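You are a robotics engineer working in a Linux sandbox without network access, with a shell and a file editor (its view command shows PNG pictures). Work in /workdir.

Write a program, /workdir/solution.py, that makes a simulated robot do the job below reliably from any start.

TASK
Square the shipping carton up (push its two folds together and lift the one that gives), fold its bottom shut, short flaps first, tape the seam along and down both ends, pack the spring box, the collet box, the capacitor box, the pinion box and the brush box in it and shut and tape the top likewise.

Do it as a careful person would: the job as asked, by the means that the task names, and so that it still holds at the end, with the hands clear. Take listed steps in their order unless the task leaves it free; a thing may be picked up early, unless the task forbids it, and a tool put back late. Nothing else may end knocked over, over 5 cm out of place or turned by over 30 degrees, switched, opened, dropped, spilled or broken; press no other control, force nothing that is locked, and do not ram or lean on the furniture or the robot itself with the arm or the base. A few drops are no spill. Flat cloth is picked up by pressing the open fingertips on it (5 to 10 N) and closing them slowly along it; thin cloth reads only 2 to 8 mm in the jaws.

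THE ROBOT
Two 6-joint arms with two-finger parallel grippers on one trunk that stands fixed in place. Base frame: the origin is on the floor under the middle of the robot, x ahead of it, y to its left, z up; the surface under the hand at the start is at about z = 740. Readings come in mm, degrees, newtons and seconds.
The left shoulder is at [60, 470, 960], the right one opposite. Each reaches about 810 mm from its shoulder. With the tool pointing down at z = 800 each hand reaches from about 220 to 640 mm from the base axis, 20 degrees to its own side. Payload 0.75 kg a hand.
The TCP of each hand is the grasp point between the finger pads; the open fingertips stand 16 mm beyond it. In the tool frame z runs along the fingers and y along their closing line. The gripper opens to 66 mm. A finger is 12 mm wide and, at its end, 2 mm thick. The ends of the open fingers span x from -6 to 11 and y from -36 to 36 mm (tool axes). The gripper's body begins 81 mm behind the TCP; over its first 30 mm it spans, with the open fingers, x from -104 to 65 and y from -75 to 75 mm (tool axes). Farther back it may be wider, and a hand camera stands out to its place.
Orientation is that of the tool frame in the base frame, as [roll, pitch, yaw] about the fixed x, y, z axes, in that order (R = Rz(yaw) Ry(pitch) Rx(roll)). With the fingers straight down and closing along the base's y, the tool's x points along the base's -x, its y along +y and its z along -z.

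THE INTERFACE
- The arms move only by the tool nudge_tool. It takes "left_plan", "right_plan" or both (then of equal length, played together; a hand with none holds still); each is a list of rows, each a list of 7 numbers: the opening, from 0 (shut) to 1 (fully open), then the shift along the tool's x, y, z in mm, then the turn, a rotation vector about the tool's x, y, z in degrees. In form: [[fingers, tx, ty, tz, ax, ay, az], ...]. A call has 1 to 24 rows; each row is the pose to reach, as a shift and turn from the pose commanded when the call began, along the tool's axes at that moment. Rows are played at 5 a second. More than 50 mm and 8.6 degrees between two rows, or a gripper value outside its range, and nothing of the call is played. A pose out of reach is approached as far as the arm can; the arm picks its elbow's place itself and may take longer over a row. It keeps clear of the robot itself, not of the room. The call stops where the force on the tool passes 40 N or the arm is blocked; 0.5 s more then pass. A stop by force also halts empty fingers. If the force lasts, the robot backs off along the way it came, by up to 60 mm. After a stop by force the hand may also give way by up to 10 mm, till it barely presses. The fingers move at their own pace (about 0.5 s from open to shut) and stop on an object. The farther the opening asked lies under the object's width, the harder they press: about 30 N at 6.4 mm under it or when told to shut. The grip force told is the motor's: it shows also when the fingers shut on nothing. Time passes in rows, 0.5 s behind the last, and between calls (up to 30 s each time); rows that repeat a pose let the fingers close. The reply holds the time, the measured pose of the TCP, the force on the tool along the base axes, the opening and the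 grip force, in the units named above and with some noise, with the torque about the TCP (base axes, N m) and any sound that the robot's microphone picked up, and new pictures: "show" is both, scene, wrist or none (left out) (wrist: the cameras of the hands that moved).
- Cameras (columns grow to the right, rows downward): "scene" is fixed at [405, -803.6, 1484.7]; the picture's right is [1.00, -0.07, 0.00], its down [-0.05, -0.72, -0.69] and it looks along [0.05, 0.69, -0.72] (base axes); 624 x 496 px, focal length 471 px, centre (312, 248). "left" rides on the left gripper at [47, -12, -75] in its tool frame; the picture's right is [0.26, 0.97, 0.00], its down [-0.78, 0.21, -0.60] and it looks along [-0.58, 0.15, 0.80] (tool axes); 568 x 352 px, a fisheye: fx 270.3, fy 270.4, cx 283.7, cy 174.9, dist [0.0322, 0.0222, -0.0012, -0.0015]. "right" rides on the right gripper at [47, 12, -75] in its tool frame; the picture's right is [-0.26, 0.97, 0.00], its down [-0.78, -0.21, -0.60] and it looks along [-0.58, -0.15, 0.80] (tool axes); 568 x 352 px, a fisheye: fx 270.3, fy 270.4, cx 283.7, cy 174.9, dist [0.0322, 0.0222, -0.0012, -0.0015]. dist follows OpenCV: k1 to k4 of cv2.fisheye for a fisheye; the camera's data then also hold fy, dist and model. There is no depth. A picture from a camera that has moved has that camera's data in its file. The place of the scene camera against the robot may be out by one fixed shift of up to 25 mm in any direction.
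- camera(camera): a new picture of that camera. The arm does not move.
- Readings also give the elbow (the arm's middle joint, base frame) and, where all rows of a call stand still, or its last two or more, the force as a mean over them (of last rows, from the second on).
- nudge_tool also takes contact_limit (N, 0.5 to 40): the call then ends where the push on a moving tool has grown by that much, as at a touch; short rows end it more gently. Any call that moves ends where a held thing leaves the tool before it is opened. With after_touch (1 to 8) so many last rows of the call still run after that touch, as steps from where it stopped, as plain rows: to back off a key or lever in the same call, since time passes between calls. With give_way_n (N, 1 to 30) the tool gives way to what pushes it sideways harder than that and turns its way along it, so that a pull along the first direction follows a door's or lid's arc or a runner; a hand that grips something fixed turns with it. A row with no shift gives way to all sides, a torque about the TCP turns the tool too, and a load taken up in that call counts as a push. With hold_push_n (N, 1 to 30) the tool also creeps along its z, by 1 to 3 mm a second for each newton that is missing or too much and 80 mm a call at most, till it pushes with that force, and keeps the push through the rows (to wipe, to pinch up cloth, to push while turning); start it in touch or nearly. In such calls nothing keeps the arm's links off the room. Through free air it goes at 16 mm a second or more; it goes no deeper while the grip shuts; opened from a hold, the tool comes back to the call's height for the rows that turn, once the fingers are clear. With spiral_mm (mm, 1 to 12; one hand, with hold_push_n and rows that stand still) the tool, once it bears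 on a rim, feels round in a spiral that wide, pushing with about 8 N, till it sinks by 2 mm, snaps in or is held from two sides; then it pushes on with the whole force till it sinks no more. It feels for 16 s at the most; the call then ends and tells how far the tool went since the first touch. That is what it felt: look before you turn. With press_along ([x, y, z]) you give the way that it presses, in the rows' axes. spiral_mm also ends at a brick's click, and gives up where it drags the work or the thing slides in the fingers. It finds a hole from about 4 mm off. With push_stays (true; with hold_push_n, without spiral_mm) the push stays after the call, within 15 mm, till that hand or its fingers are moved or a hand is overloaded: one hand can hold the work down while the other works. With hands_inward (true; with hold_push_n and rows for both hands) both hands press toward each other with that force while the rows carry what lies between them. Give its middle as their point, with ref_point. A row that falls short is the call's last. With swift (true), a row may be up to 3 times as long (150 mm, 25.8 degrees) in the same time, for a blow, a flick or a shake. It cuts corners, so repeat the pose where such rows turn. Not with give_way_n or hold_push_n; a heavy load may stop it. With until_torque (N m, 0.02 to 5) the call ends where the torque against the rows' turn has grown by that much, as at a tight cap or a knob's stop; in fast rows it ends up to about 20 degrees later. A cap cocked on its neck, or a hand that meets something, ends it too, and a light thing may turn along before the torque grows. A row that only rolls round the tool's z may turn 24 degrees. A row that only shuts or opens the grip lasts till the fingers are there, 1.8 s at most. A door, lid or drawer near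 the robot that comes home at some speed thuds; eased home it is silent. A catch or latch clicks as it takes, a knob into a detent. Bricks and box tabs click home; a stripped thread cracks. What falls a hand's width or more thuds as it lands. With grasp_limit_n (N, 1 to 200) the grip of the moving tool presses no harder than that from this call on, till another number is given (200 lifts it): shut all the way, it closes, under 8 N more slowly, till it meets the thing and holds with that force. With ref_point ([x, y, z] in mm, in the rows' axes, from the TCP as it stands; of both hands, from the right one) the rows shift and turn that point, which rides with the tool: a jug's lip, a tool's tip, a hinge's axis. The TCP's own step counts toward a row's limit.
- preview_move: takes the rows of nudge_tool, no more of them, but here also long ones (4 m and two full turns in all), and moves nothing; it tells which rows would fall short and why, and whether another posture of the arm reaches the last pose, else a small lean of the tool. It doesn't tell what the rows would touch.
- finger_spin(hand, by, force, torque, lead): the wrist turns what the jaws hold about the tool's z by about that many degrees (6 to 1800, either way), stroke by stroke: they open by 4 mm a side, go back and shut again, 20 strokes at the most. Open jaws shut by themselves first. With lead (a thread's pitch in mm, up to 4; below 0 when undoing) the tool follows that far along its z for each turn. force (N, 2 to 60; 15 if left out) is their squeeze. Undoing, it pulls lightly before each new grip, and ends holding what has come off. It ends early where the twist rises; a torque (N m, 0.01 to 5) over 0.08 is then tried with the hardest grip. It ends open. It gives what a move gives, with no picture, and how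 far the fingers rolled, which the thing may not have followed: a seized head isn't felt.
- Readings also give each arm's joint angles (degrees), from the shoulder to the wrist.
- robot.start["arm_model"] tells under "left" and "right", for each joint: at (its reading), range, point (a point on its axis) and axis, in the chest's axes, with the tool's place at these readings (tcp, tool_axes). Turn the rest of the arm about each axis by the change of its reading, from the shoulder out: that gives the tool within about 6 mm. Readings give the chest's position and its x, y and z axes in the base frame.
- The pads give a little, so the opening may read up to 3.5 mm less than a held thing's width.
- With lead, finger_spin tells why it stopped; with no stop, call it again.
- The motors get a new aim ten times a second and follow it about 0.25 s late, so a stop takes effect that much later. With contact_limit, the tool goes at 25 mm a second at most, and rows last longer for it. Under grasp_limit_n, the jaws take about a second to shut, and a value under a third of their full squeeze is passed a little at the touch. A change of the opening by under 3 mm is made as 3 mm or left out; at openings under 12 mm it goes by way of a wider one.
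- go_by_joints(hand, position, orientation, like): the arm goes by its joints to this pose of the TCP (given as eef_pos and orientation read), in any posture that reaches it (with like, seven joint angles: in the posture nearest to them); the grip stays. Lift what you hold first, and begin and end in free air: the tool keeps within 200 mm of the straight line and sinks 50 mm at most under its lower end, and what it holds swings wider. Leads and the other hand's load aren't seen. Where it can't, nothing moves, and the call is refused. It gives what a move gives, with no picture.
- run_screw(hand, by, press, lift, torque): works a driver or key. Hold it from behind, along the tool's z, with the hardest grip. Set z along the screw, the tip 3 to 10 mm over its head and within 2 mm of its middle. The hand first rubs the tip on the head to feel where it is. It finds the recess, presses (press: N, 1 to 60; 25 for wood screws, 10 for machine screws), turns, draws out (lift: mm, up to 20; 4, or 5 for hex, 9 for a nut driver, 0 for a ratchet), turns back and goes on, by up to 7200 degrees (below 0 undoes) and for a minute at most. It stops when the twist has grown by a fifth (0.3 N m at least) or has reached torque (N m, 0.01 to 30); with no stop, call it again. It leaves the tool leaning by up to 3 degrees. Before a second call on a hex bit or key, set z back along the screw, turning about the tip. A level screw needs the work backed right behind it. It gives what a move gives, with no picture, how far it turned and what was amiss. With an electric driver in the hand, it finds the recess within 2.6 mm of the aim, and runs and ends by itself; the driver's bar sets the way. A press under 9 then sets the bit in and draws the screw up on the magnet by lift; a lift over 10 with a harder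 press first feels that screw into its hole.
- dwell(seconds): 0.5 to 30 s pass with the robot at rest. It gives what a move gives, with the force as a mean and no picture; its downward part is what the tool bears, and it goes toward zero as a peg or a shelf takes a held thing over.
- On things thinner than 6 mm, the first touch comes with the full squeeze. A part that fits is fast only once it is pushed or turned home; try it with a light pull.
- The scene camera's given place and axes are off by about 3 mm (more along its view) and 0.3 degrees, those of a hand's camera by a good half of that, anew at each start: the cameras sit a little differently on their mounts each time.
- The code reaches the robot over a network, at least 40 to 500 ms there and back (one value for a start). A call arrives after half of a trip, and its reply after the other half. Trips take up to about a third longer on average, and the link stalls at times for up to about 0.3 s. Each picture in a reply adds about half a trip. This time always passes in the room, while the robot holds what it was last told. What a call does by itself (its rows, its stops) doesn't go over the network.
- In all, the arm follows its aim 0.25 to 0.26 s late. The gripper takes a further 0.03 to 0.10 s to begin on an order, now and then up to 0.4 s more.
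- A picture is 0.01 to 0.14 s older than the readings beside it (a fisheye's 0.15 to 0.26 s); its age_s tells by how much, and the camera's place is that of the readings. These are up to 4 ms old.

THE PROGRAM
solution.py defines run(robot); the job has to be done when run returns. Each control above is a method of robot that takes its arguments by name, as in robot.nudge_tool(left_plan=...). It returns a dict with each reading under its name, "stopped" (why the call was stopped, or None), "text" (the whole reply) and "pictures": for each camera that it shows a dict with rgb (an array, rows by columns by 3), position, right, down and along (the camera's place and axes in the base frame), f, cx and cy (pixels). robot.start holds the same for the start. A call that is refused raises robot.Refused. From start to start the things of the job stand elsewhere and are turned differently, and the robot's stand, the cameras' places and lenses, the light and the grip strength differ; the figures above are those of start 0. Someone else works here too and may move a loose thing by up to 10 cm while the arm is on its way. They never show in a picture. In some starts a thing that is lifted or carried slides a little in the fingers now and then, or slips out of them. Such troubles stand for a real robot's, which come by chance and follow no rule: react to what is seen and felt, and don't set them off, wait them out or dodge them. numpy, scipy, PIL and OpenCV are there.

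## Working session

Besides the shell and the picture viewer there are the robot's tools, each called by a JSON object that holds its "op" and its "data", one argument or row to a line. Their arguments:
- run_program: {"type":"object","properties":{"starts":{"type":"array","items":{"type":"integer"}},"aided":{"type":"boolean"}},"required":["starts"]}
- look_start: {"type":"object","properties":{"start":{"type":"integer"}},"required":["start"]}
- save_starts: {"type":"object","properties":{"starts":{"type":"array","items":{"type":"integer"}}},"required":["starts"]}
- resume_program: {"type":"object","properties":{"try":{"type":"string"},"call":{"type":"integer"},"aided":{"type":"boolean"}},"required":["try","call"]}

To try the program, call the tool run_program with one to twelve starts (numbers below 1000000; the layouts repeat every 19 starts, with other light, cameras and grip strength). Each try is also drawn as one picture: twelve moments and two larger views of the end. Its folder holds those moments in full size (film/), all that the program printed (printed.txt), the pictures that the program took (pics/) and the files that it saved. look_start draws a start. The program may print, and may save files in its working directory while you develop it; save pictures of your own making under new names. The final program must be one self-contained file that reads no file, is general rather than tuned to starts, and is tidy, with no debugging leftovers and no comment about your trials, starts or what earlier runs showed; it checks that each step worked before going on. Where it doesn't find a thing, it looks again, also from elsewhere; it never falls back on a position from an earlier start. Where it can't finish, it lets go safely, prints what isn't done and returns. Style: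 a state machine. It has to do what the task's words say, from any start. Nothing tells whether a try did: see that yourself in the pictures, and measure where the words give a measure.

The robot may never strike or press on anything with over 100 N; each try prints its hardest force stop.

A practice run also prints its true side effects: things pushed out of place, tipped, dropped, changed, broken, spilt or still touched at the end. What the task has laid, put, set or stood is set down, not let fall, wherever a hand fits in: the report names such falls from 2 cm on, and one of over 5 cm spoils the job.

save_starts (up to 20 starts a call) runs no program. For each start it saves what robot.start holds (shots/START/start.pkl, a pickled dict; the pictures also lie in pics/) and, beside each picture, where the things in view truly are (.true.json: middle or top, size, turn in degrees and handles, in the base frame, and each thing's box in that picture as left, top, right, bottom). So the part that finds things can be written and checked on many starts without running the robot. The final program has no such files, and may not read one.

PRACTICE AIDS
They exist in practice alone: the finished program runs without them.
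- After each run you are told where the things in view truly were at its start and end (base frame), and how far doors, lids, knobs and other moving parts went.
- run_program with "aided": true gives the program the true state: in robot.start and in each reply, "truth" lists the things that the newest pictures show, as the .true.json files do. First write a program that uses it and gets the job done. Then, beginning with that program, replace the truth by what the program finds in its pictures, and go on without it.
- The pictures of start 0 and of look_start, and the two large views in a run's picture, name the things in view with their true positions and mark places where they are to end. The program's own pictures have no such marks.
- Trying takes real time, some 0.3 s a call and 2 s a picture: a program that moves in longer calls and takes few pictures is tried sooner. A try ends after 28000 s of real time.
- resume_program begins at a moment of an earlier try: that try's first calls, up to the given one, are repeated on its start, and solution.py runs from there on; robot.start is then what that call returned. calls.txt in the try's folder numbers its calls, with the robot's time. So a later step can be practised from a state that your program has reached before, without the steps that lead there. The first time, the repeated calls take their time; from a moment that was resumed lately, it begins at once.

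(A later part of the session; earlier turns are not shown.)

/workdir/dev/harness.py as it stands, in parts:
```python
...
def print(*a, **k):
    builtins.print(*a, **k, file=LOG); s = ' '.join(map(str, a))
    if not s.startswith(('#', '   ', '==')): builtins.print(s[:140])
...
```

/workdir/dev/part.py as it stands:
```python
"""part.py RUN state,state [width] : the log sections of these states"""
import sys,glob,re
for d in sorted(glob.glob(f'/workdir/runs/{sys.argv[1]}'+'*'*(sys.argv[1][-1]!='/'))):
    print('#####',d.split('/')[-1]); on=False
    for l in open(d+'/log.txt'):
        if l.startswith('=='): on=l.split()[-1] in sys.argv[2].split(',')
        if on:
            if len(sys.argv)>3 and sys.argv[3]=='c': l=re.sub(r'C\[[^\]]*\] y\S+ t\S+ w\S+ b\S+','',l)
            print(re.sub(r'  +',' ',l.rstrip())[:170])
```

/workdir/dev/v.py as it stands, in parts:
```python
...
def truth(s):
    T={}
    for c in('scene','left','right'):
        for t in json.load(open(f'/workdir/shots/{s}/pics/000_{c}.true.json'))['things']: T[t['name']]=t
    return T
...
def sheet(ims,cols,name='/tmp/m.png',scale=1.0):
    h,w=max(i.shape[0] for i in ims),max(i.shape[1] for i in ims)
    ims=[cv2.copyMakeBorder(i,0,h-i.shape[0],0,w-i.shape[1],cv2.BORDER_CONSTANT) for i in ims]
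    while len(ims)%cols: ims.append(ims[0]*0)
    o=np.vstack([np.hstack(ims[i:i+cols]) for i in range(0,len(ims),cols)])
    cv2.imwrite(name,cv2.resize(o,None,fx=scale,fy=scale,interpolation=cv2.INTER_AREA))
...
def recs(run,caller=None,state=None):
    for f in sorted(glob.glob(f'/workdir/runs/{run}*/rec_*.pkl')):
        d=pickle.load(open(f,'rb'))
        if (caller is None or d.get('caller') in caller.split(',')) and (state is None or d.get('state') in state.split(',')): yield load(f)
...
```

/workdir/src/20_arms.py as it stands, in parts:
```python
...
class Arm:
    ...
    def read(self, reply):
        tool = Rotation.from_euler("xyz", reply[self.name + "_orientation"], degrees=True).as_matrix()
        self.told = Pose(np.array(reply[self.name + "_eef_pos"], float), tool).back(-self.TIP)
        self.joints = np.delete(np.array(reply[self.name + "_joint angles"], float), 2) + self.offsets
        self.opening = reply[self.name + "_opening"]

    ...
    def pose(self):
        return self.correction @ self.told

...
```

```bash
cd /workdir && python dev/part.py 112_start99/ clear,inspect,seek,survey | head -90
```

```text
##### 
== #0 t=0 r=0 survey
 locate 0.75 d[ 9 -17 2] y-0 w-0 b0/0/0/0 C[ 465 -268 745] y-95 t2 w2 b-0/0/0/0
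 locate 0.76 d[ 9 -17 0] y-0 w-0 b0/0/0/0 C[ 465 -268 746] y-94 t1 w2 b-0/0/0/0
 calibrate gauge [ 5.1 -4.4 0.4] [-0.1 -0.1 -0.2 1.8 -3.1 2.1] [-3.6 -0.1 -0.3] [-0.6 0.4 -0.4 0.4 0.6 2. ] [ 4.2 -1.2 -1.5]
== #36 t=101 r=76 seek
 find gun 0.83 d[2 2 0] y-0 4s
 find spr 0.95 d[ 3 -5 0] y0
 find col 0.92 d[ 2 -1 0] y-2
 find cap 0.92 d[0 1 0] y-2
 find pin 0.92 d[-1 1 0] y1
 find bru 0.74 d[ 68 -836 0] y-44
 free_places 977 [ 210. -450.] [585. 270.]
== #44 t=118 r=94 clear
 locate spr 0.91 d[2 1 0] y0
#52 ('picked', 'spring', (0, 0, 0, -16)) l[ 2 1 -2]o43 C[ 470 -272 747] y-95 t0 w2 b-0/0/0/0
#56 ('down', 'spring') l[-1 2 0]o40 box[-508 8 97] y5 t7
 locate spr 0.91 d[3 0 0] y-0
== #62 t=169 r=126 clear
 locate col 0.92 d[ 1 -1 0] y-0
#71 ('picked', 'collet', (0, 0, 0, 0)) l[-2 0 -1]o41 C[ 470 -272 747] y-95 t0 w2 b0/0/0/0
#75 ('down', 'collet') l[0 1 0]o41 C[ 470 -272 747] y-95 t0 w2 b-0/0/0/0 box[-530 9 4] y5 t1
 locate col 0.92 d[1 0 0] y-0
== #81 t=214 r=158 clear
 locate cap 0.92 d[-1 0 0] y-1
#89 ('picked', 'capacitor', (0, 0, 0, 0)) l[-1 0 0]o44
#93 ('down', 'capacitor') l[0 2 1]o44 box[-435 10 69] y5 t0
 locate cap 0.92 d[0 0 0] y-0
== #99 t=255 r=186 clear
 locate pin 0.90 d[-1 2 0] y0
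#108 ('picked', 'pinion', (0, 0, 0, 0)) l[0 1 0]o49
#114 ('down', 'pinion') l[-1 0 2]o49 box[-455 12 -14] y5 t1
 locate pin 0.90 d[2 0 0] y-0
== #120 t=301 r=222 clear
 locate bru 0.46 d[ 103 -795 0] y-31
 find brush none
clear: the brush box is not where it was
== #130 t=325 r=237 seek
 find bru 0.76 d[ 66 -837 0] y-44
== #138 t=340 r=249 clear
 locate bru 0.44 d[ 13 -834 0] y-44
 find brush none
clear: the brush box is not where it was
== #148 t=370 r=267 seek
 find bru 0.75 d[ 67 -837 0] y-44
== #156 t=385 r=279 clear
 locate bru 0.44 d[ 13 -834 0] y-44
 find brush none
clear: the brush box is not where it was
== #166 t=416 r=295 seek
 find bru 0.77 d[ 70 -833 0] y-42
== #174 t=431 r=308 clear
 locate bru 0.44 d[ 13 -835 0] y-44
 find brush none
clear: the brush box is not where it was
== #184 t=461 r=323 seek
 find bru 0.75 d[ 67 -837 0] y-44
== #192 t=477 r=335 clear
 locate bru 0.44 d[ 13 -835 0] y-44
 find brush none
clear: the brush box is not as it was
== #202 t=507 r=352 clear
 locate bru 0.45 d[ 19 -835 0] y-44
 find brush none
#209 ('picked', 'brush', (0, 0, 0, 0)) r[0 0 1]o22 C[ 470 -273 747] y-95 t0 w2 b-0/0/0/0
clear: the fingers have missed the brush box
== #215 t=536 r=371 seek
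 find bru 0.66 d[1 1 0] y-1
== #650 t=1632 r=1268 seek
 find col 0.92 d[-1 0 0] y-1
== #677 t=1698 r=1308 seek
 find col 0.92 d[-1 0 0] y-1
```

```bash
cd /workdir && cat dev/v.py; sed -n 75,135p src/30_vision.py; sed -n 255,395p src/30_vision.py
```

```text
"""offline vision helpers"""
import sys,glob,pickle,json,time
exec(compile(''.join(open(f).read() for f in sorted(glob.glob('/workdir/src/*.py'))),'src','exec'))
np.set_printoptions(suppress=True, precision=1, linewidth=200)
def truth(s):
    T={}
    for c in('scene','left','right'):
        for t in json.load(open(f'/workdir/shots/{s}/pics/000_{c}.true.json'))['things']: T[t['name']]=t
    return T
def overlay(view,rgb,things,s=2,covers=()):
    im=cv2.resize(np.ascontiguousarray(rgb[:,:,::-1]),None,fx=s,fy=s,interpolation=cv2.INTER_CUBIC)
    m=cv2.resize(view.clear,None,fx=s,fy=s,interpolation=cv2.INTER_NEAREST)<0.5
    im[m]=im[m]*0.8+np.array([35,0,20])
    for kind,thing in things:
        e=edges_in(view,kind,thing.blocks(),covers)
        ok=contrasts(view,kind,e,2).max(1)>0.3
        for p,o,k in zip(e.pixel,e.outline,ok):
            cv2.circle(im,(((p+0.5)*s-0.5)*16).astype(int),18,((0,255,0) if o else (255,160,0)) if k else ((0,0,255) if o else (255,0,255)),-1,cv2.LINE_AA,4)
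    return im
I=upright(np.zeros(3),0)
def sheet(ims,cols,name='/tmp/m.png',scale=1.0):
    h,w=max(i.shape[0] for i in ims),max(i.shape[1] for i in ims)
    ims=[cv2.copyMakeBorder(i,0,h-i.shape[0],0,w-i.shape[1],cv2.BORDER_CONSTANT) for i in ims]
    while len(ims)%cols: ims.append(ims[0]*0)
    o=np.vstack([np.hstack(ims[i:i+cols]) for i in range(0,len(ims),cols)])
    cv2.imwrite(name,cv2.resize(o,None,fx=scale,fy=scale,interpolation=cv2.INTER_AREA))
class Plain(namedtuple('Plain','pose half')):
    def blocks(s): return [Block(s.pose,s.half)]
def flat_truth(T):
    t=T['shipping carton']; R=axes(-turn(Z,t['yaw'])@Y,heading(t['yaw']))
    return Carton(Pose(np.array(t['centre'])+R@[75,4.6,0],R),2.0,(0.0,)*8)
h=open('/workdir/dev/harness.py').read(); exec(h[h.index('def true_carton'):h.index('class Dev')])
def unplain(v):
    if isinstance(v,tuple) and v and isinstance(v[0],str): return globals()[v[0]](*[unplain(u) for u in v[1:]])
    if isinstance(v,dict): return {k:unplain(u) for k,u in v.items()}
    return [unplain(u) for u in v] if isinstance(v,list) else v
class Rec: pass
def load(f):
    r=Rec(); r.__dict__=pickle.load(open(f,'rb')); r.n=int(f[-8:-4]); r.name=f.split('/')[-2]+':%d'%r.n
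    for k in('carton','guesses','boxes','gun','gun_hold','scene'): setattr(r,k,unplain(getattr(r,k)))
    r.arms=[Arm(n,r.last) for n in('left','right')]
    for a,c in zip(r.arms,r.calib): a.calibrate(*c)
    r.E=Eyes.__new__(Eyes); r.E.arms={a.name:a for a in r.arms}; r.views=[]
    for n,p in r.pics.items():
        p['rgb']=cv2.imdecode(np.frombuffer(p['rgb'],np.uint8),1)[:,:,::-1]
        v=View(n,p,r.scene if n=='scene' else r.E.arms[n].correction,r.arms); v.table=r.table[n]; v.rgb=p['rgb']; r.views.append(v)
    r.covers=[b.blocks()[0] for b in r.boxes.values()]+(r.gun.bulk() if r.gun and r.gun_hold is None else [])
    def true(e=None):
        c=true_carton(r.truth,e or (r.guesses or [r.carton])[0]); return c.moved(c.pose+r.gauge)
    r.true=true
    return r
def recs(run,caller=None,state=None):
    for f in sorted(glob.glob(f'/workdir/runs/{run}*/rec_*.pkl')):
        d=pickle.load(open(f,'rb'))
        if (caller is None or d.get('caller') in caller.split(',')) and (state is None or d.get('state') in state.split(',')): yield load(f)
def rec(run,n): return load(glob.glob(f'/workdir/runs/{run}*/rec_{n:04d}.pkl')[0])
class Loader(pickle.Unpickler):
    def find_class(s, m, n): return globals()[n] if n in globals() and not m.startswith(('numpy', 'scipy', 'builtins', 'collections')) else super().find_class(m, n)
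def ck(f):
    job,g=Loader(open(glob.glob('/workdir/runs/'+f)[0],'rb')).load(); job.rig.obstacles=lambda: job.clutter() + (job.carton.blocks() if job.carton else []); return job
def why(arm,poses,blocks=()):
    way=poses[:1]
    for pose in poses[1:]:
        count = int(max(way[-1].angle_to(pose) / 12, norm(pose.p - way[-1].p) / 50)) + 1
        way += [way[-1].toward(pose, (i + 1) / count) for i in range(count)]
    e=arm.ease(poses,blocks); Q=[]
    for p in way:
        q=arm.posture(arm.within_reach(p)); Q.append(q)
    Q=np.array(Q)
    return f"ease {e:.0f} slack {min(arm.slack(p) for p in way):.0f} room {arm.room(way,[arm.BENCH,arm.TABLE_TOP,*blocks]):.0f} margin {min(arm.margin(q) for q in Q):.0f} lo {Q.min(0).round()} hi {Q.max(0).round()}"
                    corners = (self.FINGER + Y * arm.opening / 2) * [1, side, 1]
                    corners = arm.pose.at(np.vstack([corners, corners * [-1, 1, 1]]))
                    points = np.linspace(corners[:, None], corners, 6).reshape(-1, 3)
                    cv2.fillConvexPoly(clear, cv2.convexHull(self.project(points).astype(np.int32)), 0)
                continue
            for *place, radius in arm.balls(arm.joints, laden=False):
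                if self.pose.local(place)[2] > radius:
                    pixel = self.project(place)
                    cv2.circle(clear, pixel.astype(int), int(self.focal[0] * (radius + 6) / self.pose.local(place)[2]), 0, -1)
        return clear

    def at(self, image, pixels, beyond=cv2.BORDER_REPLICATE):
        pixels = np.asarray(pixels, np.float32)
        return cv2.remap(image, pixels.reshape(-1, *pixels.shape[-2:]), None, cv2.INTER_LINEAR,
                         borderMode=beyond).reshape(pixels.shape[:-1] + image.shape[2:])

    def shows(self, pixels):
        return self.at(self.clear, pixels, cv2.BORDER_CONSTANT) > 0.99

    def table_chroma(self, covers):
        """The chroma at places on the table that look bare."""
        points = np.array(list(itertools.product(range(380, 620, 10), range(-600, 330, 10), [TABLE])))
        pixels = self.project(points)
        bare = self.shows(pixels)
        if covers:
            bare &= cast([Block(block.pose, block.half + 15) for block in covers], self.pose.p, self.rays(pixels))[0] > 1e5
        chroma = self.at(self.chroma, pixels)[bare]
        return chroma[(chroma.min(1) > 0.06) & (chroma.max(1) < 0.45)]

    def tint(self, kind):
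        """How much each pixel has the colour of a kind of thing: 0 for not at all, 1 or more for plainly."""
        if kind not in self.tints:
            chroma = self.chroma - self.table
            if kind == "carton":
                tint = ramp(chroma @ [-0.5, 1], 0.01, 0.13) * ramp(chroma[..., 0], -0.4, -0.25)
            elif kind == "gun":
                tint = np.maximum(self.tint("handle"), self.tint("tape hue"))
            elif kind in BOXES:
                tint = np.maximum(self.tint(kind + " hue"), self.tint("glare"))
            elif kind in ("table", "glare"):
                unlike = np.linalg.norm(chroma, axis=2)
                light = self.light - np.median(self.light[unlike <= max(0.05, unlike.min())])
                if kind == "table":
                    tint = ramp(unlike, 0.12, 0.06) * ramp(light, -0.8, -0.5)
                else:
                    tint = ramp(unlike, 0.07, 0.15) * ramp(light, 0, 0.15)
            else:
                hue, least = self.HUES[kind.split()[0]]
                a, b = (chroma + [0.17, 0.13]).transpose(2, 0, 1)
                off_hue = np.abs(wrap(np.degrees(np.arctan2(b, a)) - hue))
                tint = 3 * ramp(np.hypot(a, b), least, least + 0.48) * ramp(off_hue, 26, 16)
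                tint = cv2.morphologyEx(tint, cv2.MORPH_CLOSE, np.ones((3, 3)))
            self.tints[kind] = tint.astype(np.float32)
        return self.tints[kind]


# ---------------------------------------------------------------- fitting shapes to pictures

Edges = namedtuple("Edges", "block local pixel normal outline")



def search(views, kind, thing, radius, turns, count=3):
    """Slides and turns a thing over the table; gives it at the few places where its outline suits the views best."""
    stride = 12 if kind == "carton" else 7
    steps = np.arange(-radius, radius + 1, stride)
    shifts = np.array(list(itertools.product(steps, steps, [0])), float)
    scores, turned = np.zeros((len(turns), len(shifts))), [thing.moved(thing.pose.turned(Z, angle)) for angle in turns]
    for view in views:
        blur = np.clip(0.6 * stride * view.focal[0] / norm(thing.pose.p - view.pose.p), 1.5, 7)
        tint = cv2.GaussianBlur(np.minimum(view.tint(kind), 1), (0, 0), blur)
        for score, option in zip(scores, turned):
            blocks = option.blocks()
            edges = edges_in(view, kind, blocks, masked=False)
            some = np.flatnonzero(edges.outline)[::edges.outline.sum() // 50 + 1]
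            if len(some):
                pixels = view.project(places(blocks, edges.block[some], edges.local[some]) + shifts[:, None])
                inside, outside = (view.at(tint, pixels + side * 1.3 * blur * edges.normal[some]) for side in (-1, 1))
                score += ((inside - outside) * view.shows(pixels)).mean(1)
    found = []
    for _ in range(count):
        angle, place = np.unravel_index(scores.argmax(), scores.shape)
        found.append(turned[angle].moved(turned[angle].pose + shifts[place]))
        scores[np.ix_(np.abs(np.array(turns) - turns[angle]) < 20, np.linalg.norm(shifts - shifts[place], axis=1) < 30)] = -9
    return found


def spots(views, kind, height):
    """Where patches of a thing's colour lie if they are at that height over the work area, the largest first."""
    found = []
    for view in views:
        _, _, stats, centres = cv2.connectedComponentsWithStats((view.tint(kind + " hue") * view.clear > 0.6).astype(np.uint8))
        rays = view.rays(centres[1:])
        distances = (height - view.pose.p[2]) / np.minimum(rays[:, 2], -0.01)
        found += zip(stats[1:, 4] * (distances / view.focal[0]) ** 2, view.pose.p + distances[:, None] * rays)
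    chosen = []
    for area, place in sorted(found, key=lambda spot: -spot[0]):
        if area > 250 and 180 < place[0] < 850 and -850 < place[1] < 550 and all(norm(place - other) > 25 for other in chosen):
            chosen.append(place)
    return chosen


class Eyes:
    """Takes pictures and finds the things in them."""

    SURE, PLAIN, FAINT = 0.9, 0.8, 0.6

    def __init__(self, rig):
        self.rig = rig
        self.arms = {arm.name: arm for arm in rig.arms}
        self.scene_place = np.array(rig.robot.start["pictures"]["scene"]["position"], float)
        self.scene_correction = upright(np.zeros(3), 0)
        self.table = {name: np.array([0.18, 0.15]) for name in ("scene", "left", "right")}

    def views(self, *names):
        views = []
        for name in names:
            picture = self.rig.call("camera", camera=name)["pictures"][name]
            view = View(name, picture, self.arms[name].correction if name in self.arms else self.scene_correction, self.rig.arms)
            view.table = self.table[name]
            views.append(view)
        return views

    def balance(self, views, covers):
        """Learns the table's colour as one camera shows it; the table is less yellow than a carton on it."""
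        chroma = np.vstack([view.table_chroma(covers) for view in views])
        if len(chroma) > 100:
            yellow = chroma @ [-0.5, 1]
            self.table[views[0].name] = np.median(chroma[yellow <= np.percentile(yellow, 80 if covers else 55)], 0)
        for view in views:
            view.table, view.tints = self.table[view.name], {}

    def refine(self, views, kind, guess, covers=(), reaches=(14, 10, 7, 5, 3, 3)):
        """Fits a thing that rests on the table, starting from a guess; gives it and its support."""
        spread, free = [25, 25, 12], []
        if kind == "carton" and guess.shear > 10:
            free = [flap for flap in range(4) if guess.bends[flap] != 90]
            spread += [0.7 if 90 in guess.bends else 12] + [15] * len(free)

        def make(x):
            thing = slid(guess, x)
            if len(x) > 3:
                bends = np.array(guess.bends)
                bends[free] += x[4:]
                thing = Carton(thing.pose, guess.shear + x[3], tuple(bends))
                thing = thing.settled() if thing.lying else thing
            return thing

        starts = [view.x for view in views]
        thing = fit(views, kind, make, spread, reaches, covers)
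        share = support(views, kind, thing, covers)
        for view, start in zip(views, starts):
            view.adjust(start)
        return thing, share

    def locate(self, views, kind, guess, covers=(), radius=130, turns=range(-40, 41, 10)):
        """Finds a thing at or round the place where it is expected; gives it and its support."""
        best = self.refine(views, kind, guess, covers)
        for option in search(views, kind, guess, radius, turns) if best[1] < self.SURE else []:
            best = max(best, self.refine(views, kind, option, covers), key=lambda result: result[1])
            if best[1] >= self.SURE:
                break
        return best

    def carton(self, views, guesses, covers):
        """Finds the carton as the guess that suits the views best, trying every bend of each flap; gives it and its support."""
        def worth(carton):
            return merit(views, carton, covers)

        def swept(carton):
            for flap in (1, 3, 0, 2) if carton.shear > 14 and not carton.lying else ():
                if carton.bends[flap] != 90 and (flap % 2 or max(carton.bends[1:4:2]) < 35):
                    bends = np.arange(-92.0, 61 if flap % 2 else 101, 8)
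                    carton = max([carton] + [carton.bent([flap], bend) for bend in bends], key=worth)
            return self.refine(views, "carton", carton, covers, (7, 5, 3, 3))

        results = [swept(self.refine(views, "carton", guess, covers)[0]) for guess in guesses]
        for guess in guesses:
            if max(results, key=lambda result: worth(result[0]))[1] < self.PLAIN:
                results.append(swept(self.locate(views, "carton", guess, covers)[0]))
        return max(results, key=lambda result: worth(result[0]))

    def free_places(self, views, covers):
        """Places for a box: well inside the table's front and left edges, and clear of what is neither table nor known."""
        grid = np.mgrid[150:680:5, -450:600:5, TABLE:TABLE + 1].transpose(3, 1, 2, 0)[0]
        points, covers = grid.reshape(-1, 3), [Block(block.pose, block.half + 6) for block in covers]
        votes, steps, options = np.full(len(points), -0.05), np.arange(-800, 900, 5), []
        for view in views:
            pixels = view.project(points)
            bare = cast(covers, view.pose.p, view.rays(pixels))[0] > 1e5
            votes += (view.at(view.tint("table"), pixels) - 0.5) * view.shows(pixels) * bare
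        for yaw in range(-24, 25, 2):
            outward = (points @ turn(Z, yaw))[:, :2] * [-1, 1]
            totals = np.histogram2d(*outward.T, steps, weights=votes * (points[:, 0] < 600))[0].cumsum(0).cumsum(1)
            corner = steps[1:][list(np.unravel_index(totals.argmax(), totals.shape))]
            options.append((totals.max(), (corner - outward).min(1).reshape(grid.shape[:2])))
        depth = max(options, key=lambda option: option[0])[1]
        unknown = ndimage.binary_opening((votes.reshape(depth.shape) < -0.25) & (depth > 15), np.ones((5, 5)))
        free = (depth > 42) & ~ndimage.binary_dilation(unknown, np.hypot(*np.mgrid[-70:71:5, -70:71:5]) <= 70)
        return grid[::3, ::3][free[::3, ::3] & (grid[::3, ::3, 0] < 600)]

    def tape_is_whole(self, views, carton, depth):
```

```bash
cd /workdir && sed -n 1,480p src/40_job.py
```

```text
# ---------------------------------------------------------------- the job

def pinch(flap, along, height, lean, facing):
    """The hand that takes a flap by its faces, leaning in the flap's plane."""
    return flap @ Pose(np.array([along, 0, height]), axes(-Z * cos(lean) - X * sin(lean), facing * X))


def leaning(place, toward, lean, front=-Z):
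    """The hand whose wrist leans from the vertical toward a level direction, with its camera toward `front`."""
    return Pose(place, axes(-Z * cos(lean) - toward * sin(lean), front))


def peering(place, target, roll=0.0):
    """The hand whose camera looks at a target from a place."""
    sight = unit(np.subtract(target, place))
    attitude = axes(sight, -sight * [1, 1, 0]) @ turn(Z, roll) @ turn(Y, 22)
    return Pose(place + attitude @ [-47, 0, 91], attitude)


def astray(thing, other, distance, angle):
    return norm(thing.pose.p - other.pose.p) > distance or thing.pose.angle_to(other.pose) > angle


class Job:
    """The state machine. A state does one step; `decide` names the next from what has been seen and felt since."""

    WORK, WORK_YAW = np.array([445.0, -160.0]), -45.0
    PARKED = np.array([-25, -45, 120, 0, 85, 0.0])
    TRIES = {"clear": 14, "pack": 12, "seek": 8, "place": 7}

    def __init__(self, robot):
        self.rig = Rig(robot)
        self.left, self.right = self.rig.arms
        self.sides = {self.left: -1, self.right: 1}
        self.eyes = Eyes(self.rig)
        self.rig.obstacles = lambda: self.clutter() + (self.carton.blocks() if self.carton else [])
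        self.carton, self.guesses, self.places = None, [], []
        self.gun = self.gun_home = self.gun_hold = None
        self.boxes, self.packed, self.load, self.held = {}, set(), [], None
        self.taped, self.fresh_tape, self.seam_shift = 0, False, np.zeros(3)
        self.tries = Counter()

    def run(self):
        while state := self.decide():
            name = state.__name__
            self.tries[name] += 1
            if self.tries[name] > self.TRIES.get(name, 5):
                return self.give_up(name)
            self.note(state)
            try:
                state()
            except (Setback, ValueError, self.rig.robot.Refused) as setback:
                print(f"{name}: {setback}")
                self.tries["reach"] += isinstance(setback, Unreachable)
                self.retreat()
        self.retreat()
        print("The carton is packed, shut and taped.")

    def decide(self):
        if self.carton is None:
            return self.survey
        if self.held:
            return self.put_back
        if self.gun_hold is not None:
            return self.tape if not self.guesses and self.next_step() == self.tape else self.put_gun
        if self.guesses:
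            return self.inspect
        if self.gun is None or self.missing():
            return self.seek
        step = self.next_step()
        return self.take_gun if step == self.tape or self.gun_misplaced() else step

    def next_step(self):
        """What the carton needs next."""
        carton = self.carton
        short, long = min(carton.bends[0:4:2]), min(carton.bends[1:4:2])
        if self.taped == 2:
            return None
        if carton.lying and carton.shear < 14:
            if any(map(self.in_the_way, self.boxes.items())):
                return self.clear
            return self.slide if carton.shear < 6 and astray(carton, self.at_opening(), 22, 7) else self.open_up
        if self.taped == 1 and not carton.has_bottom:
            return self.swing if astray(carton, self.at_turning(), 25, 10) else self.turn_over
        if self.fresh_tape and not carton.lying:
            return self.check_tape
        leeway = np.array((25, 10) if long > 40 else (35, 14)) / (1 + self.tries["reach"])
        if carton.lying or astray(carton, self.at_work(), *leeway):
            return self.place
        if carton.shear < 81:
            return self.square_up
        if long > 40:
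            return self.tape
        if self.taped and self.boxes:
            return self.splay if max(carton.bends[1:4:2]) > -35 else self.pack
        if short > 80 or max(carton.bends[1:4:2]) > 25:
            return self.fold_long
        return self.crease_short if short < 18 else self.fold_short

    def retreat(self):
        """Stops pushing, lets go of the carton and takes the free hands away; notes a load that is gone."""
        rig = self.rig
        laden = [arm for arm in rig.arms if len(arm.cargo)]
        low = [arm for arm in rig.arms if arm.pose.p[2] < TABLE + 230 and arm not in laden]
        if low:
            with suppress(Setback, rig.robot.Refused):
                rig.move({arm: arm.pose for arm in low})
                rig.jaws({arm: (arm.opening + 14) / 66 for arm in low})
                rig.move({arm: [arm.pose.back(30), arm.pose.back(30) + 110 * Z] for arm in low}, step=15)
        for arm in laden:
            with suppress(Setback, rig.robot.Refused):
                rig.move({arm: arm.pose + np.clip(TABLE + 330 - arm.pose.p[2], 0, 110) * Z}, step=15)
            if arm.opening < 12:
                if self.gun_hold is not None:
                    self.gun = None
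                    self.hold_gun(None)
                self.held, arm.cargo = None, np.zeros((0, 4))
        for arm in [arm for arm in rig.arms[::-1] if not len(arm.cargo)]:
            with suppress(Setback, rig.robot.Refused):
                self.park(arm)

    def give_up(self, name):
        for step in [self.put_back] * bool(self.held) + [self.put_gun] * (self.gun_hold is not None) + [self.retreat]:
            with suppress(Setback, self.rig.robot.Refused):
                step()
        undone = ["the bottom is not shut and taped"] * (self.taped < 1)
        undone += [f"the {box} box is not packed" for box in BOXES if box not in self.packed]
        undone += ["the top is not shut and taped"] * (self.taped < 2) or ["the tape gun is not back in its place"]
        print(f"Giving up at '{name}':", "; ".join(undone) + ".")

    def clutter(self, but=None):
        """The loose things on the table and in the carton."""
        blocks = [box.blocks()[0] for name, box in self.boxes.items() if name != but]
        blocks += [Block(self.carton.pose @ block.pose, block.half) for block in self.load]
        return blocks + (self.gun.bulk() if self.gun and self.gun_hold is None and but != "gun" else [])

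    def missing(self):
        return [name for name in BOXES if name not in self.boxes and name not in self.packed]

    def within(self, place):
        """Whether a place lies in the open carton."""
        room = Block(self.carton.pose, np.array([Carton.LENGTH, Carton.WIDTH, Carton.HEIGHT]) / 2)
        return self.carton.has_bottom and not self.carton.lying and gap(room, place) < 0

    def covers(self):
        """What may hide the carton: the loose things, and the tape gun in the hand."""
        return self.clutter() + ([] if self.gun_hold is None else Gun(self.right.pose @ self.gun_hold.inverse()).bulk())

    def park(self, *arms):
        for arm in arms:
            self.rig.travel(arm, self.PARKED, grip=1.0)

    def at_work(self, yaw=WORK_YAW):
        """The carton standing at the work place."""
        height = Carton.ON_BOTTOM if self.carton.has_bottom else Carton.ON_FLAPS
        return self.carton.moved(upright([*self.WORK, TABLE + height], yaw))

    def at_opening(self):
        """The flat carton at the nearest place where both hands reach its folds, clear of the tape gun."""
        flat = self.carton
        place = np.clip(flat.pose.p, [435, -185, 0], [455, -110, 1000])
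        pose = Pose(place, flat.pose.R).turned(Z, np.clip(flat.yaw, -97, -85) - flat.yaw)
        while pose.p[1] < -70 and min(gap(block, pose.at([275, 0, 0])) for block in self.gun.bulk()) < 55:
            pose = pose + 5 * Y
        return flat.moved(pose)

    def at_turning(self):
        return self.carton.moved(self.at_work(-70).pose + 20 * Y)

    # ---- looking

    # Places for the hands' cameras: to see the carton; to search the table (with aim and roll); to calibrate (with roll).
    LOOKOUTS = {"left": [(380, 260, 1100), (400, 150, 1120), (450, 260, 1100), (300, 100, 1150)],
                "right": [(190, -270, 1130), (200, -150, 1150), (150, -400, 1150), (400, -450, 1120)]}
    TOUR = {"left": [((250, 50, 1200), (500, 0), -90), ((350, 350, 1150), (450, 50), -90),
                     ((400, 125, 1200), (350, 0), 180), ((450, 125, 1150), (500, 300), -90)],
            "right": [((300, -375, 1150), (600, -400), 90), ((330, -250, 1150), (445, -160), 0),
                      ((400, -600, 1200), (650, -450), 90), ((400, -600, 1200), (400, -550), 0)]}
    CALIBRATION = [(400, 150, 1120, 0), (300, 100, 1000, 50), (300, 100, 1000, -50), (430, 60, 1050, 110), (430, 60, 1050, -110)]

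    def peer(self, arm, place, target, roll=0.0):
        self.rig.begin(arm, {0: [arm.within_reach(peering(np.array(place, float), target, roll))]}, 1.0)

    def survey(self):
        """Finds the flat carton, and the errors of cameras and arms from how the hands see it."""
        rig, eyes, again = self.rig, self.eyes, self.tries["survey"] - 1
        for arm in rig.arms:
            rig.travel(arm, self.PARKED + [-20 * (again % 3), 0, -15 * (again % 2), 0, 0, 0], grip=1.0)
        scene, = eyes.views("scene")
        eyes.balance([scene], ())
        flat = Carton(upright([460, -220, TABLE + 6.6], -80) @ Pose(np.zeros(3), turn(X, 90)), 2.0, (0.0,) * 8)
        carton, share = eyes.locate([scene], "carton", flat, radius=240, turns=range(-48, 49, 8))
        if share < eyes.FAINT:
            raise Setback("the flat carton is not in sight")
        eyes.balance([scene], carton.blocks())
        shots = {arm: [] for arm in rig.arms}
        for arm, side in self.sides.items():
            for x, y, z, roll in self.CALIBRATION:
                self.peer(arm, (x, -125 - side * (y + 125), z + 15 * again), carton.pose.p + 50 * Y * (side < 0), roll)
                shots[arm].append((arm.joints, eyes.views(arm.name)[0]))
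            self.park(arm)
        if astray(eyes.locate(eyes.views("scene"), "carton", carton)[0], carton, 6, 2):
            raise Setback("the carton has moved")
        self.carton = eyes.calibrate(scene, carton, shots)

    def seek(self):
        """Looks for the tape gun and the boxes whose places are not known, each time from elsewhere."""
        self.park(*self.rig.arms)
        views = self.eyes.views("scene")
        for arm in self.rig.arms:
            place, target, roll = self.TOUR[arm.name][(self.tries["seek"] - 1) % 4]
            self.peer(arm, place, (*target, TABLE), roll)
        views += self.eyes.views("left", "right")
        if self.gun is None:
            gun, share = self.eyes.find(views, "gun", [Gun(upright([0, 0, TABLE + Gun.ON_SIDE], 0))], self.rig.obstacles())
            if share < self.eyes.FAINT:
                raise Setback("the tape gun is not in sight")
            self.gun = gun
        for name in self.missing():
            box, share = self.eyes.find(views, name, Box.shapes(name), self.rig.obstacles())
            if share >= self.eyes.FAINT and not self.within(box.pose.p):
                self.boxes[name] = box
            elif self.within(self.carton.pose.p):
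                self.look_inside(name)
        if self.missing():
            raise Setback("a box is not in sight")
        if len(self.places) < 100:
            self.places = self.eyes.free_places(views, self.rig.obstacles())
        del self.tries["seek"]

    def look_inside(self, name):
        """Looks for a box in the carton. One that has fallen in is to be packed anew, if a grip fits it."""
        self.park(self.left)
        views, middle = [], self.carton.pose
        for place, target in (([15, -75, 260], [0, 30, -20]), ([-15, 15, 250], [0, -20, -20])):
            self.peer(self.right, middle.at(place), middle.at(target))
            views += self.eyes.views("right")
        box, share = self.eyes.find(views, name, Box.shapes(name, TABLE + 6) + Box.shapes(name, TABLE + 36), self.rig.obstacles())
        found = share >= self.eyes.FAINT and self.within(box.pose.p)
        self.tries["inside", name] += found
        if found and self.tries["inside", name] < 4 and self.best_grip(self.right, name, box)[0] > 0:
            self.boxes[name] = box
        elif found or self.tries["seek"] > 4 and any(map(self.within, spots(views, name, TABLE + 35))):
            self.packed.add(name)

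    def inspect(self):
        """Looks at the carton with all three cameras, from lookouts that leave the scene camera's sight free."""
        corners = np.array([self.carton.corner(*signs) for signs in itertools.product((1, -1), repeat=2)])
        sight = np.linspace(corners, self.eyes.scene_place, 20).reshape(-1, 3)
        for arm in self.rig.arms:
            def hiding(place):
                balls = arm.balls(arm.posture(arm.within_reach(peering(np.array(place, float), self.carton.pose.p))))
                return (np.linalg.norm(sight[:, None] - balls[:, :3], axis=2) < balls[:, 3] + 15).any(1).sum()

            places = sorted(self.LOOKOUTS[arm.name], key=hiding)
            self.peer(arm, places[(self.tries["inspect"] - 1) % len(places)], self.carton.pose.p)
        carton, share = self.eyes.carton(self.eyes.views("scene", "left", "right"), self.guesses, self.clutter())
        if share < self.eyes.FAINT:
            raise Setback("the carton is not in sight")
        self.carton, self.guesses = carton, []
        del self.tries["inspect"]

    def confirm(self, *arms):
        """Looks whether the carton is still in its place, just before the hands touch it."""
        views = self.eyes.views("scene", *[arm.name for arm in arms])
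        carton, share = self.eyes.locate(views, "carton", self.carton, self.covers())
        if share >= self.eyes.FAINT and not astray(carton, self.carton, 14, 6):
            return
        self.tries["doubt"] += share < self.eyes.PLAIN
        if share >= self.eyes.PLAIN or self.tries["doubt"] < 4:
            self.expect(carton)
            self.done()
            raise Setback("the carton is not as it was")

    def expect(self, *outcomes):
        """Notes how the carton may be after the step that begins now, the intended way first."""
        self.guesses = [*outcomes, self.carton]

    def done(self):
        """Takes the carton to be as intended till it is looked at."""
        self.carton = self.guesses[0]

    def feel_flap(self, *arms):
        if not all(0.8 < arm.opening < 10 for arm in arms):
            raise Setback("the fingers have missed the flap")

    # ---- the boxes

    # In the order of packing: along, across, the hand's lean and heading. The tall boxes keep out of the short flaps' way.
    SLOTS = {"spring": (-69, -32, 19, 180), "collet": (-30, 35, -11, 270), "capacitor": (31, 36, -11, 270),
             "pinion": (0, -45, 10, 270), "brush": (70, -32, 19, 0)}

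    def box_grips(self, name, box, packing):
        """The grips that fit a box, the plainer ones first; to pack it, the hand has to lean clear of the short flaps."""
        quarters = [q for q in (0, 2, 1, 3) if box.size[1 - q % 2] <= (box.size[1] if packing else 56)]
        if packing:
            return [(quarter, self.SLOTS[name][2]) for quarter in quarters]
        grips = [*itertools.product(quarters, (0, 12, -12, 24, -24, 35, -35), (0, 12, -12), [0]),
                 *itertools.product(quarters, (0, 12, -12), [0], (8, -8, 16, -16))]
        return sorted(grips, key=lambda grip: np.abs(grip[1:]) @ [1, 2, 4] + 3 * box.size[1 - grip[0] % 2])

    def span(self, box, grip):
        """How far the jaws open for a box."""
        return min(box.size[1 - grip[0] % 2] + (14 if self.within(box.pose.p) else 24), 66)

    def rate_grip(self, arm, box, grip, blocks):
        """How easily a hand takes a box that lies so among blocks, or sets it down there."""
        hand = box.pose @ box.grip(*grip)
        reach = 3 + 0.7 * arm.slack(hand)
        if reach < 0:
            return reach
        spread = self.span(box, grip) / 2
        fingers = hand.at([[x * (6 + 0.4 * back), y * (spread + 3 + 0.3 * back), -back]
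                           for x in (-1, 0, 1) for y in (-1, 1) for back in (0, 15, 30, 60)])
        room = 3 * min(gap(block, fingers).min() for block in blocks)
        return room if room < 0 else min(reach, room, arm.ease([hand + 70 * Z, hand], blocks), 12)

    def best_grip(self, arm, name, box, packing=False, blocks=None):
        best, blocks = (-np.inf, None), blocks or self.clutter(but=name) + self.carton.blocks()
        for grip in self.box_grips(name, box, packing):
            best = max(best, (self.rate_grip(arm, box, grip, blocks), grip), key=lambda pair: pair[0])
            if best[0] >= 12:
                break
        return best

    def spot(self, arm, name, guess):
        """Finds a box on the table with the camera of the hand above it, and notes its place."""
        self.boxes.pop(name, None)
        views, covers = self.eyes.views(arm.name), self.rig.obstacles()
        found = self.eyes.locate(views, name, guess, covers, 42)
        if found[1] < self.eyes.PLAIN:
            shapes = Box.shapes(name, guess.pose.p[2] - guess.size[2] / 2)
            found = max(found, self.eyes.find(views, name, shapes, covers), key=lambda result: result[1])
        if found[1] < self.eyes.FAINT + 0.1 - 0.07 * self.tries["lost", name]:
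            self.tries["lost", name] += 1
            raise Setback(f"the {name} box is not where it was")
        self.boxes[name] = found[0]
        return found[0]

    def pick(self, arm, name, grip):
        """Takes up a box; gives the hand's pose in the box's frame."""
        rig, known = self.rig, self.boxes[name]
        hand, width = known.pose @ known.grip(*grip), known.size[1 - grip[0] % 2]
        rig.begin(arm, {0: [hand.back(85), hand + 28 * Z, hand]}, self.span(known, grip) / 66)
        box = self.spot(arm, name, known)
        if astray(box, known, 25, 20) or any(box.size != known.size):
            raise Setback(f"the {name} box is not as it was")
        del self.boxes[name]
        hand, hold = box.pose @ box.grip(*grip), box.grip(*grip[:2])
        rig.move({arm: hand + 28 * Z})
        rig.settle([arm])
        rig.move({arm: hand}, step=10)
        rig.jaws({arm: 0.0})
        self.note(("picked", name, grip))
        if abs(arm.opening + 1.5 - width) > 5:
            raise Setback(f"the fingers have missed the {name} box")
        self.held, arm.cargo = (arm, name, box, hold), np.array([[*hold.inverse().p, 42]])
        rig.move({arm: hand + (180 if self.within(box.pose.p) else 80) * Z}, step=15)
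        return hold

    def set_down(self, hand, height):
        """Lowers the held box till it stands, lets go and rises by a height."""
        rig, arm = self.rig, self.held[0]
        rig.move({arm: hand + 22 * Z}, step=18)
        rig.settle([arm])
        if arm.opening < 12:
            raise Setback("the box has slipped out")
        rig.move({arm: Goal(hand, push=-2 * Z)}, step=6)
        self.note(("down", self.held[1]))
        rig.jaws({arm: (arm.opening + 11) / 66}, 3)
        self.held, arm.cargo = None, np.zeros((0, 4))
        rig.move({arm: hand + height * Z}, step=18)

    def put_back(self, place=None):
        """Sets the held box on the table, by default where it was taken from."""
        arm, name, box, hold = self.held
        box = place or box
        self.rig.begin(arm, {0: [box.pose @ hold + 80 * Z, box.pose @ hold]})
        self.set_down(box.pose @ hold, 45)
        self.rig.move({arm: (box.pose @ hold).back(85)})
        self.spot(arm, name, box)
        self.park(arm)

    def shift_box(self, name, wish, radius, wanted):
        """Moves a box, by whichever arm can, to the free place nearest to a wished one where it is wanted."""
        box, blocks = self.boxes[name], self.clutter(but=name) + self.carton.blocks()
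        places = [np.r_[place[:2], box.pose.p[2]] for place in self.places if norm(place[:2] - wish) < radius]
        places = [place for place in places if min(gap(block, place) for block in blocks) > norm(box.size[:2]) / 2 + 12]
        places.sort(key=lambda place: norm(place[:2] - wish))
        for arm in self.rig.arms:
            rating, grip = self.best_grip(arm, name, box)
            for place, yaw in itertools.product(places if rating > 0 else [], range(0, 360, 20)):
                moved = box.moved(upright(place, yaw))
                if self.rate_grip(arm, moved, grip[:2], blocks) > 6 and wanted(moved):
                    self.park(self.rig.arms[arm is self.left])
                    self.pick(arm, name, grip)
                    self.put_back(moved)
                    return True
        return False

    def in_the_way(self, item, margin=0):
        """Whether a box lies where the carton or a hand needs room, or could not be fetched later."""
        (name, box), flat = item, self.at_opening()
        opened = Carton(upright([*self.WORK, TABLE + Carton.ON_BOTTOM], self.WORK_YAW), 90.0, (0, -55, 0, -55) + (90,) * 4)
        zones = [Block(upright([*self.WORK, TABLE], -55), np.array([185.0, 125, 60])),
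                 Block(upright(flat.corner(-1, -1), flat.yaw), np.array([85.0, 45, 60])),
                 Block(upright(flat.pose.at([0, 0, 50]), flat.yaw), np.array([195.0, 190, 60])),
                 Block(upright(self.carton.pose.p, self.carton.yaw), np.array([195.0, 135, 60]))]
        return min(gap(zone, box.footprint()).min() for zone in zones) < margin or \
            self.best_grip(self.left, name, box, blocks=opened.blocks())[0] < 1 + margin / 5

    def clear(self):
        """Moves a box that is in the way to the left."""
        boxes = sorted(filter(self.in_the_way, self.boxes.items()), key=lambda item: -item[1].pose.p[1])
        for margin, (name, _) in itertools.product((28, 10), boxes):
            if self.shift_box(name, [420, 260], 330, lambda box: not self.in_the_way((name, box), margin)):
                return
        raise Setback("a box cannot be moved out of the way")

    def pack(self):
        """Packs the next box with the right hand, or has it moved to where that hand can take it."""
        for name in [name for name in self.SLOTS if name in self.boxes]:
            if self.boxes[name].size[2] > BOXES[name][2] and self.tries["topple", name] < 3 and self.topple(name):
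                return
            rating, grip = self.best_grip(self.right, name, self.boxes[name], True)
            if rating > 3:
                return self.stow(name, grip)
            if self.shift_box(name, self.WORK + [-75, 215], 90, lambda box: self.best_grip(self.right, name, box, True)[0] > 9):
                return
        raise Setback("no box can be passed to the right hand")

    def topple(self, name):
        """Tips a box over that has landed on its side or end, where there is room; so tall, it would stop the short flaps."""
        rig, box, blocks = self.rig, self.boxes[name], self.clutter(but=name) + self.carton.blocks()
        (length, thickness, height), (along, across, _) = box.size, box.pose.R.T
        onward = across * np.sign(across @ (self.carton.pose.p - box.pose.p))
        pivot, top = box.pose.p + (thickness * onward - height * Z) / 2, box.pose.p + height / 2 * Z + 2 * onward
        swept = np.linspace(top, pivot + height * onward + thickness * Z, 6)
        if min(gap(block, swept + side * length / 2 * along).min() for block in blocks for side in (-1, 1)) < 4:
            return False
        arc = [pivot + turn(np.cross(Z, onward), angle) @ (top - pivot) for angle in (0, 20, 40, 60)]
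        for arm, lean, facing in itertools.product(rig.arms, (5, 20), (1, -1)):
            way = [leaning(place, unit((arm.shoulder - top) * [1, 1, 0]), lean, facing * Z) for place in [top + 30 * Z] + arc]
            if arm.ease(way, blocks) > 3:
                self.park(rig.arms[arm is self.left])
                rig.begin(arm, {0: way}, 0.0)
                rig.settle([arm])
                del self.boxes[name]
                self.tries["topple", name] += 1
                rig.move({arm: [Goal(hand, push=-3 * Z) for hand in way[1:]] + [way[0], way[0] + 120 * Z]}, step=6)
                return True
        return False

    def stow(self, name, grip):
        """Sets a box in its slot. The hand tilts and comes down from the middle, to keep clear of the walls."""
        rig, arm, (along, across, _, facing) = self.rig, self.right, self.SLOTS[name]
        floor = -Carton.ON_BOTTOM + Carton.BOARD * (1 + (abs(along) > 0))
        inward = turn(Y, -7 * np.sign(along)) if facing % 180 else turn(X, 7 * np.sign(across))
        box = self.boxes[name].moved(upright([along, across, floor + self.boxes[name].size[2] / 2], facing - 90 * grip[0]))
        slot = Pose(box.pose.p + 3 * Z, inward @ box.pose.R)
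        self.park(self.left)
        hand = self.carton.pose @ slot @ self.pick(arm, name, grip)
        above = hand + self.carton.pose.R @ [-0.1 * along, -0.25 * across, 180]
        rig.begin(arm, {0: [above, hand]})
        self.confirm(arm)
        self.expect()
        rig.settle([arm])
        self.set_down(hand, 180)
        if any(map(self.within, spots(self.eyes.views(arm.name), name, TABLE + 35))):
            self.packed.add(name)
            self.load += box.blocks()
            del self.tries["pack"]

    # ---- the carton

    def slide(self):
        """Drags the flat carton under the fingertips to where it is opened; from afar, first with the right hand alone."""
        rig, carton, target, arms = self.rig, self.carton, self.at_opening(), self.rig.arms
```

```bash
cd /workdir && cat > /tmp/a.py <<'EOF'
exec(open('/workdir/dev/v.py').read())
ims=[]
for r in recs('112_start99',state='seek'):
    print(r.name,r.caller,[v.name for v in r.views], r.gun.pose.p if r.gun else None)
    if r.n in (44,) or r.n<50 or 215<r.n<230:
        if len(ims)<6 and (len(ims)==0 or r.n>215):
            for v in r.views: ims.append(np.ascontiguousarray(v.rgb[:,:,::-1]))
            for t in r.truth: print('  ',t['name'],t.get('centre'),t.get('yaw'))
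sheet(ims,3)
EOF
python /tmp/a.py
```

```text
112_start99:39 seek ['scene'] NoneTraceback (most recent call last):
  File "/tmp/a.py", line 8, in <module>
    for t in r.truth: print('  ',t['name'],t.get('centre'),t.get('yaw'))
                                 ~^^^^^^^^
TypeError: string indices must be integers, not 'str'
```

```bash
cd /workdir && cat > /tmp/a.py <<'EOF'
exec(open('/workdir/dev/v.py').read())
ims=[]
for r in recs('112_start99',state='seek'):
    print(r.name,r.caller,[v.name for v in r.views], r.gun.pose.p if r.gun else None)
    if r.n<50 or 215<r.n<230:
        for v in r.views: ims.append(np.ascontiguousarray(v.rgb[:,:,::-1]))
        if len(r.views)>1:
            for k,t in r.truth.items(): print('  ',k,t.get('centre'),t.get('yaw'))
sheet(ims,3)
EOF
python /tmp/a.py
```

```text
112_start99:39 seek ['scene'] None
112_start99:44 seek ['left', 'right'] None
   shipping carton [471.0, -193.0, 742.0] -95.0
   spring box [531.0, 99.0, 753.0] -130.0
   shipping carton inside None -95.0
   collet box [452.0, 55.0, 755.0] 92.0
   capacitor box [357.0, 45.0, 756.0] 25.0
   pinion box [302.0, -49.0, 758.0] 63.0
   brush box [323.0, 176.0, 752.0] -115.0
   shipping carton back bottom flap [373.0, -336.0, 751.0] None
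   shipping carton right bottom flap [374.0, -371.0, 744.0] None
   shipping carton back wall [459.0, -343.0, 751.0] None
   shipping carton right wall [456.0, -378.0, 744.0] None
   shipping carton right top flap [538.0, -384.0, 744.0] None
   shipping carton back top flap [545.0, -350.0, 751.0] None
   red tape gun [463.0, -599.0, 769.0] 22.0
   shipping carton front bottom flap [385.0, -186.0, 742.0] None
   shipping carton left bottom flap [392.0, -151.0, 748.0] None
   shipping carton left wall [474.0, -158.0, 748.0] None
112_start99:133 seek ['scene'] [ 470.1 -601.4  769. ]
112_start99:138 seek ['left', 'right'] [ 470.1 -601.4  769. ]
112_start99:151 seek ['scene'] [ 470.1 -601.4  769. ]
112_start99:156 seek ['left', 'right'] [ 470.1 -601.4  769. ]
112_start99:169 seek ['scene'] [ 470.1 -601.4  769. ]
112_start99:174 seek ['left', 'right'] [ 470.1 -601.4  769. ]
112_start99:187 seek ['scene'] [ 470.1 -601.4  769. ]
112_start99:192 seek ['left', 'right'] [ 470.1 -601.4  769. ]
112_start99:218 seek ['scene'] [ 470.1 -601.4  769. ]
112_start99:223 seek ['left', 'right'] [ 470.1 -601.4  769. ]
   spring box [409.0, 247.0, 753.0] -180.0
   shipping carton inside None -95.0
   collet box [503.0, 261.0, 755.0] 0.0
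   capacitor box [431.0, 171.0, 756.0] 0.0
   pinion box [515.0, 185.0, 758.0] 0.0
   brush box [323.0, 176.0, 752.0] -115.0
   shipping carton back bottom flap [373.0, -336.0, 751.0] None
   shipping carton right bottom flap [374.0, -371.0, 744.0] None
   shipping carton back wall [459.0, -343.0, 751.0] None
   shipping carton right wall [456.0, -378.0, 744.0] None
   shipping carton right top flap [538.0, -384.0, 744.0] None
   shipping carton back top flap [545.0, -350.0, 751.0] None
   red tape gun [463.0, -597.0, 769.0] 20.0
   shipping carton front bottom flap [385.0, -186.0, 742.0] None
   shipping carton left bottom flap [392.0, -151.0, 748.0] None
   shipping carton left wall [474.0, -158.0, 748.0] None
112_start99:653 seek ['scene'] [ 470.4 -602.4  769. ]
112_start99:658 seek ['left', 'right'] [ 470.4 -602.4  769. ]
112_start99:680 seek ['scene'] [ 470.4 -602.4  769. ]
112_start99:685 seek ['left', 'right'] [ 470.4 -602.4  769. ]
```

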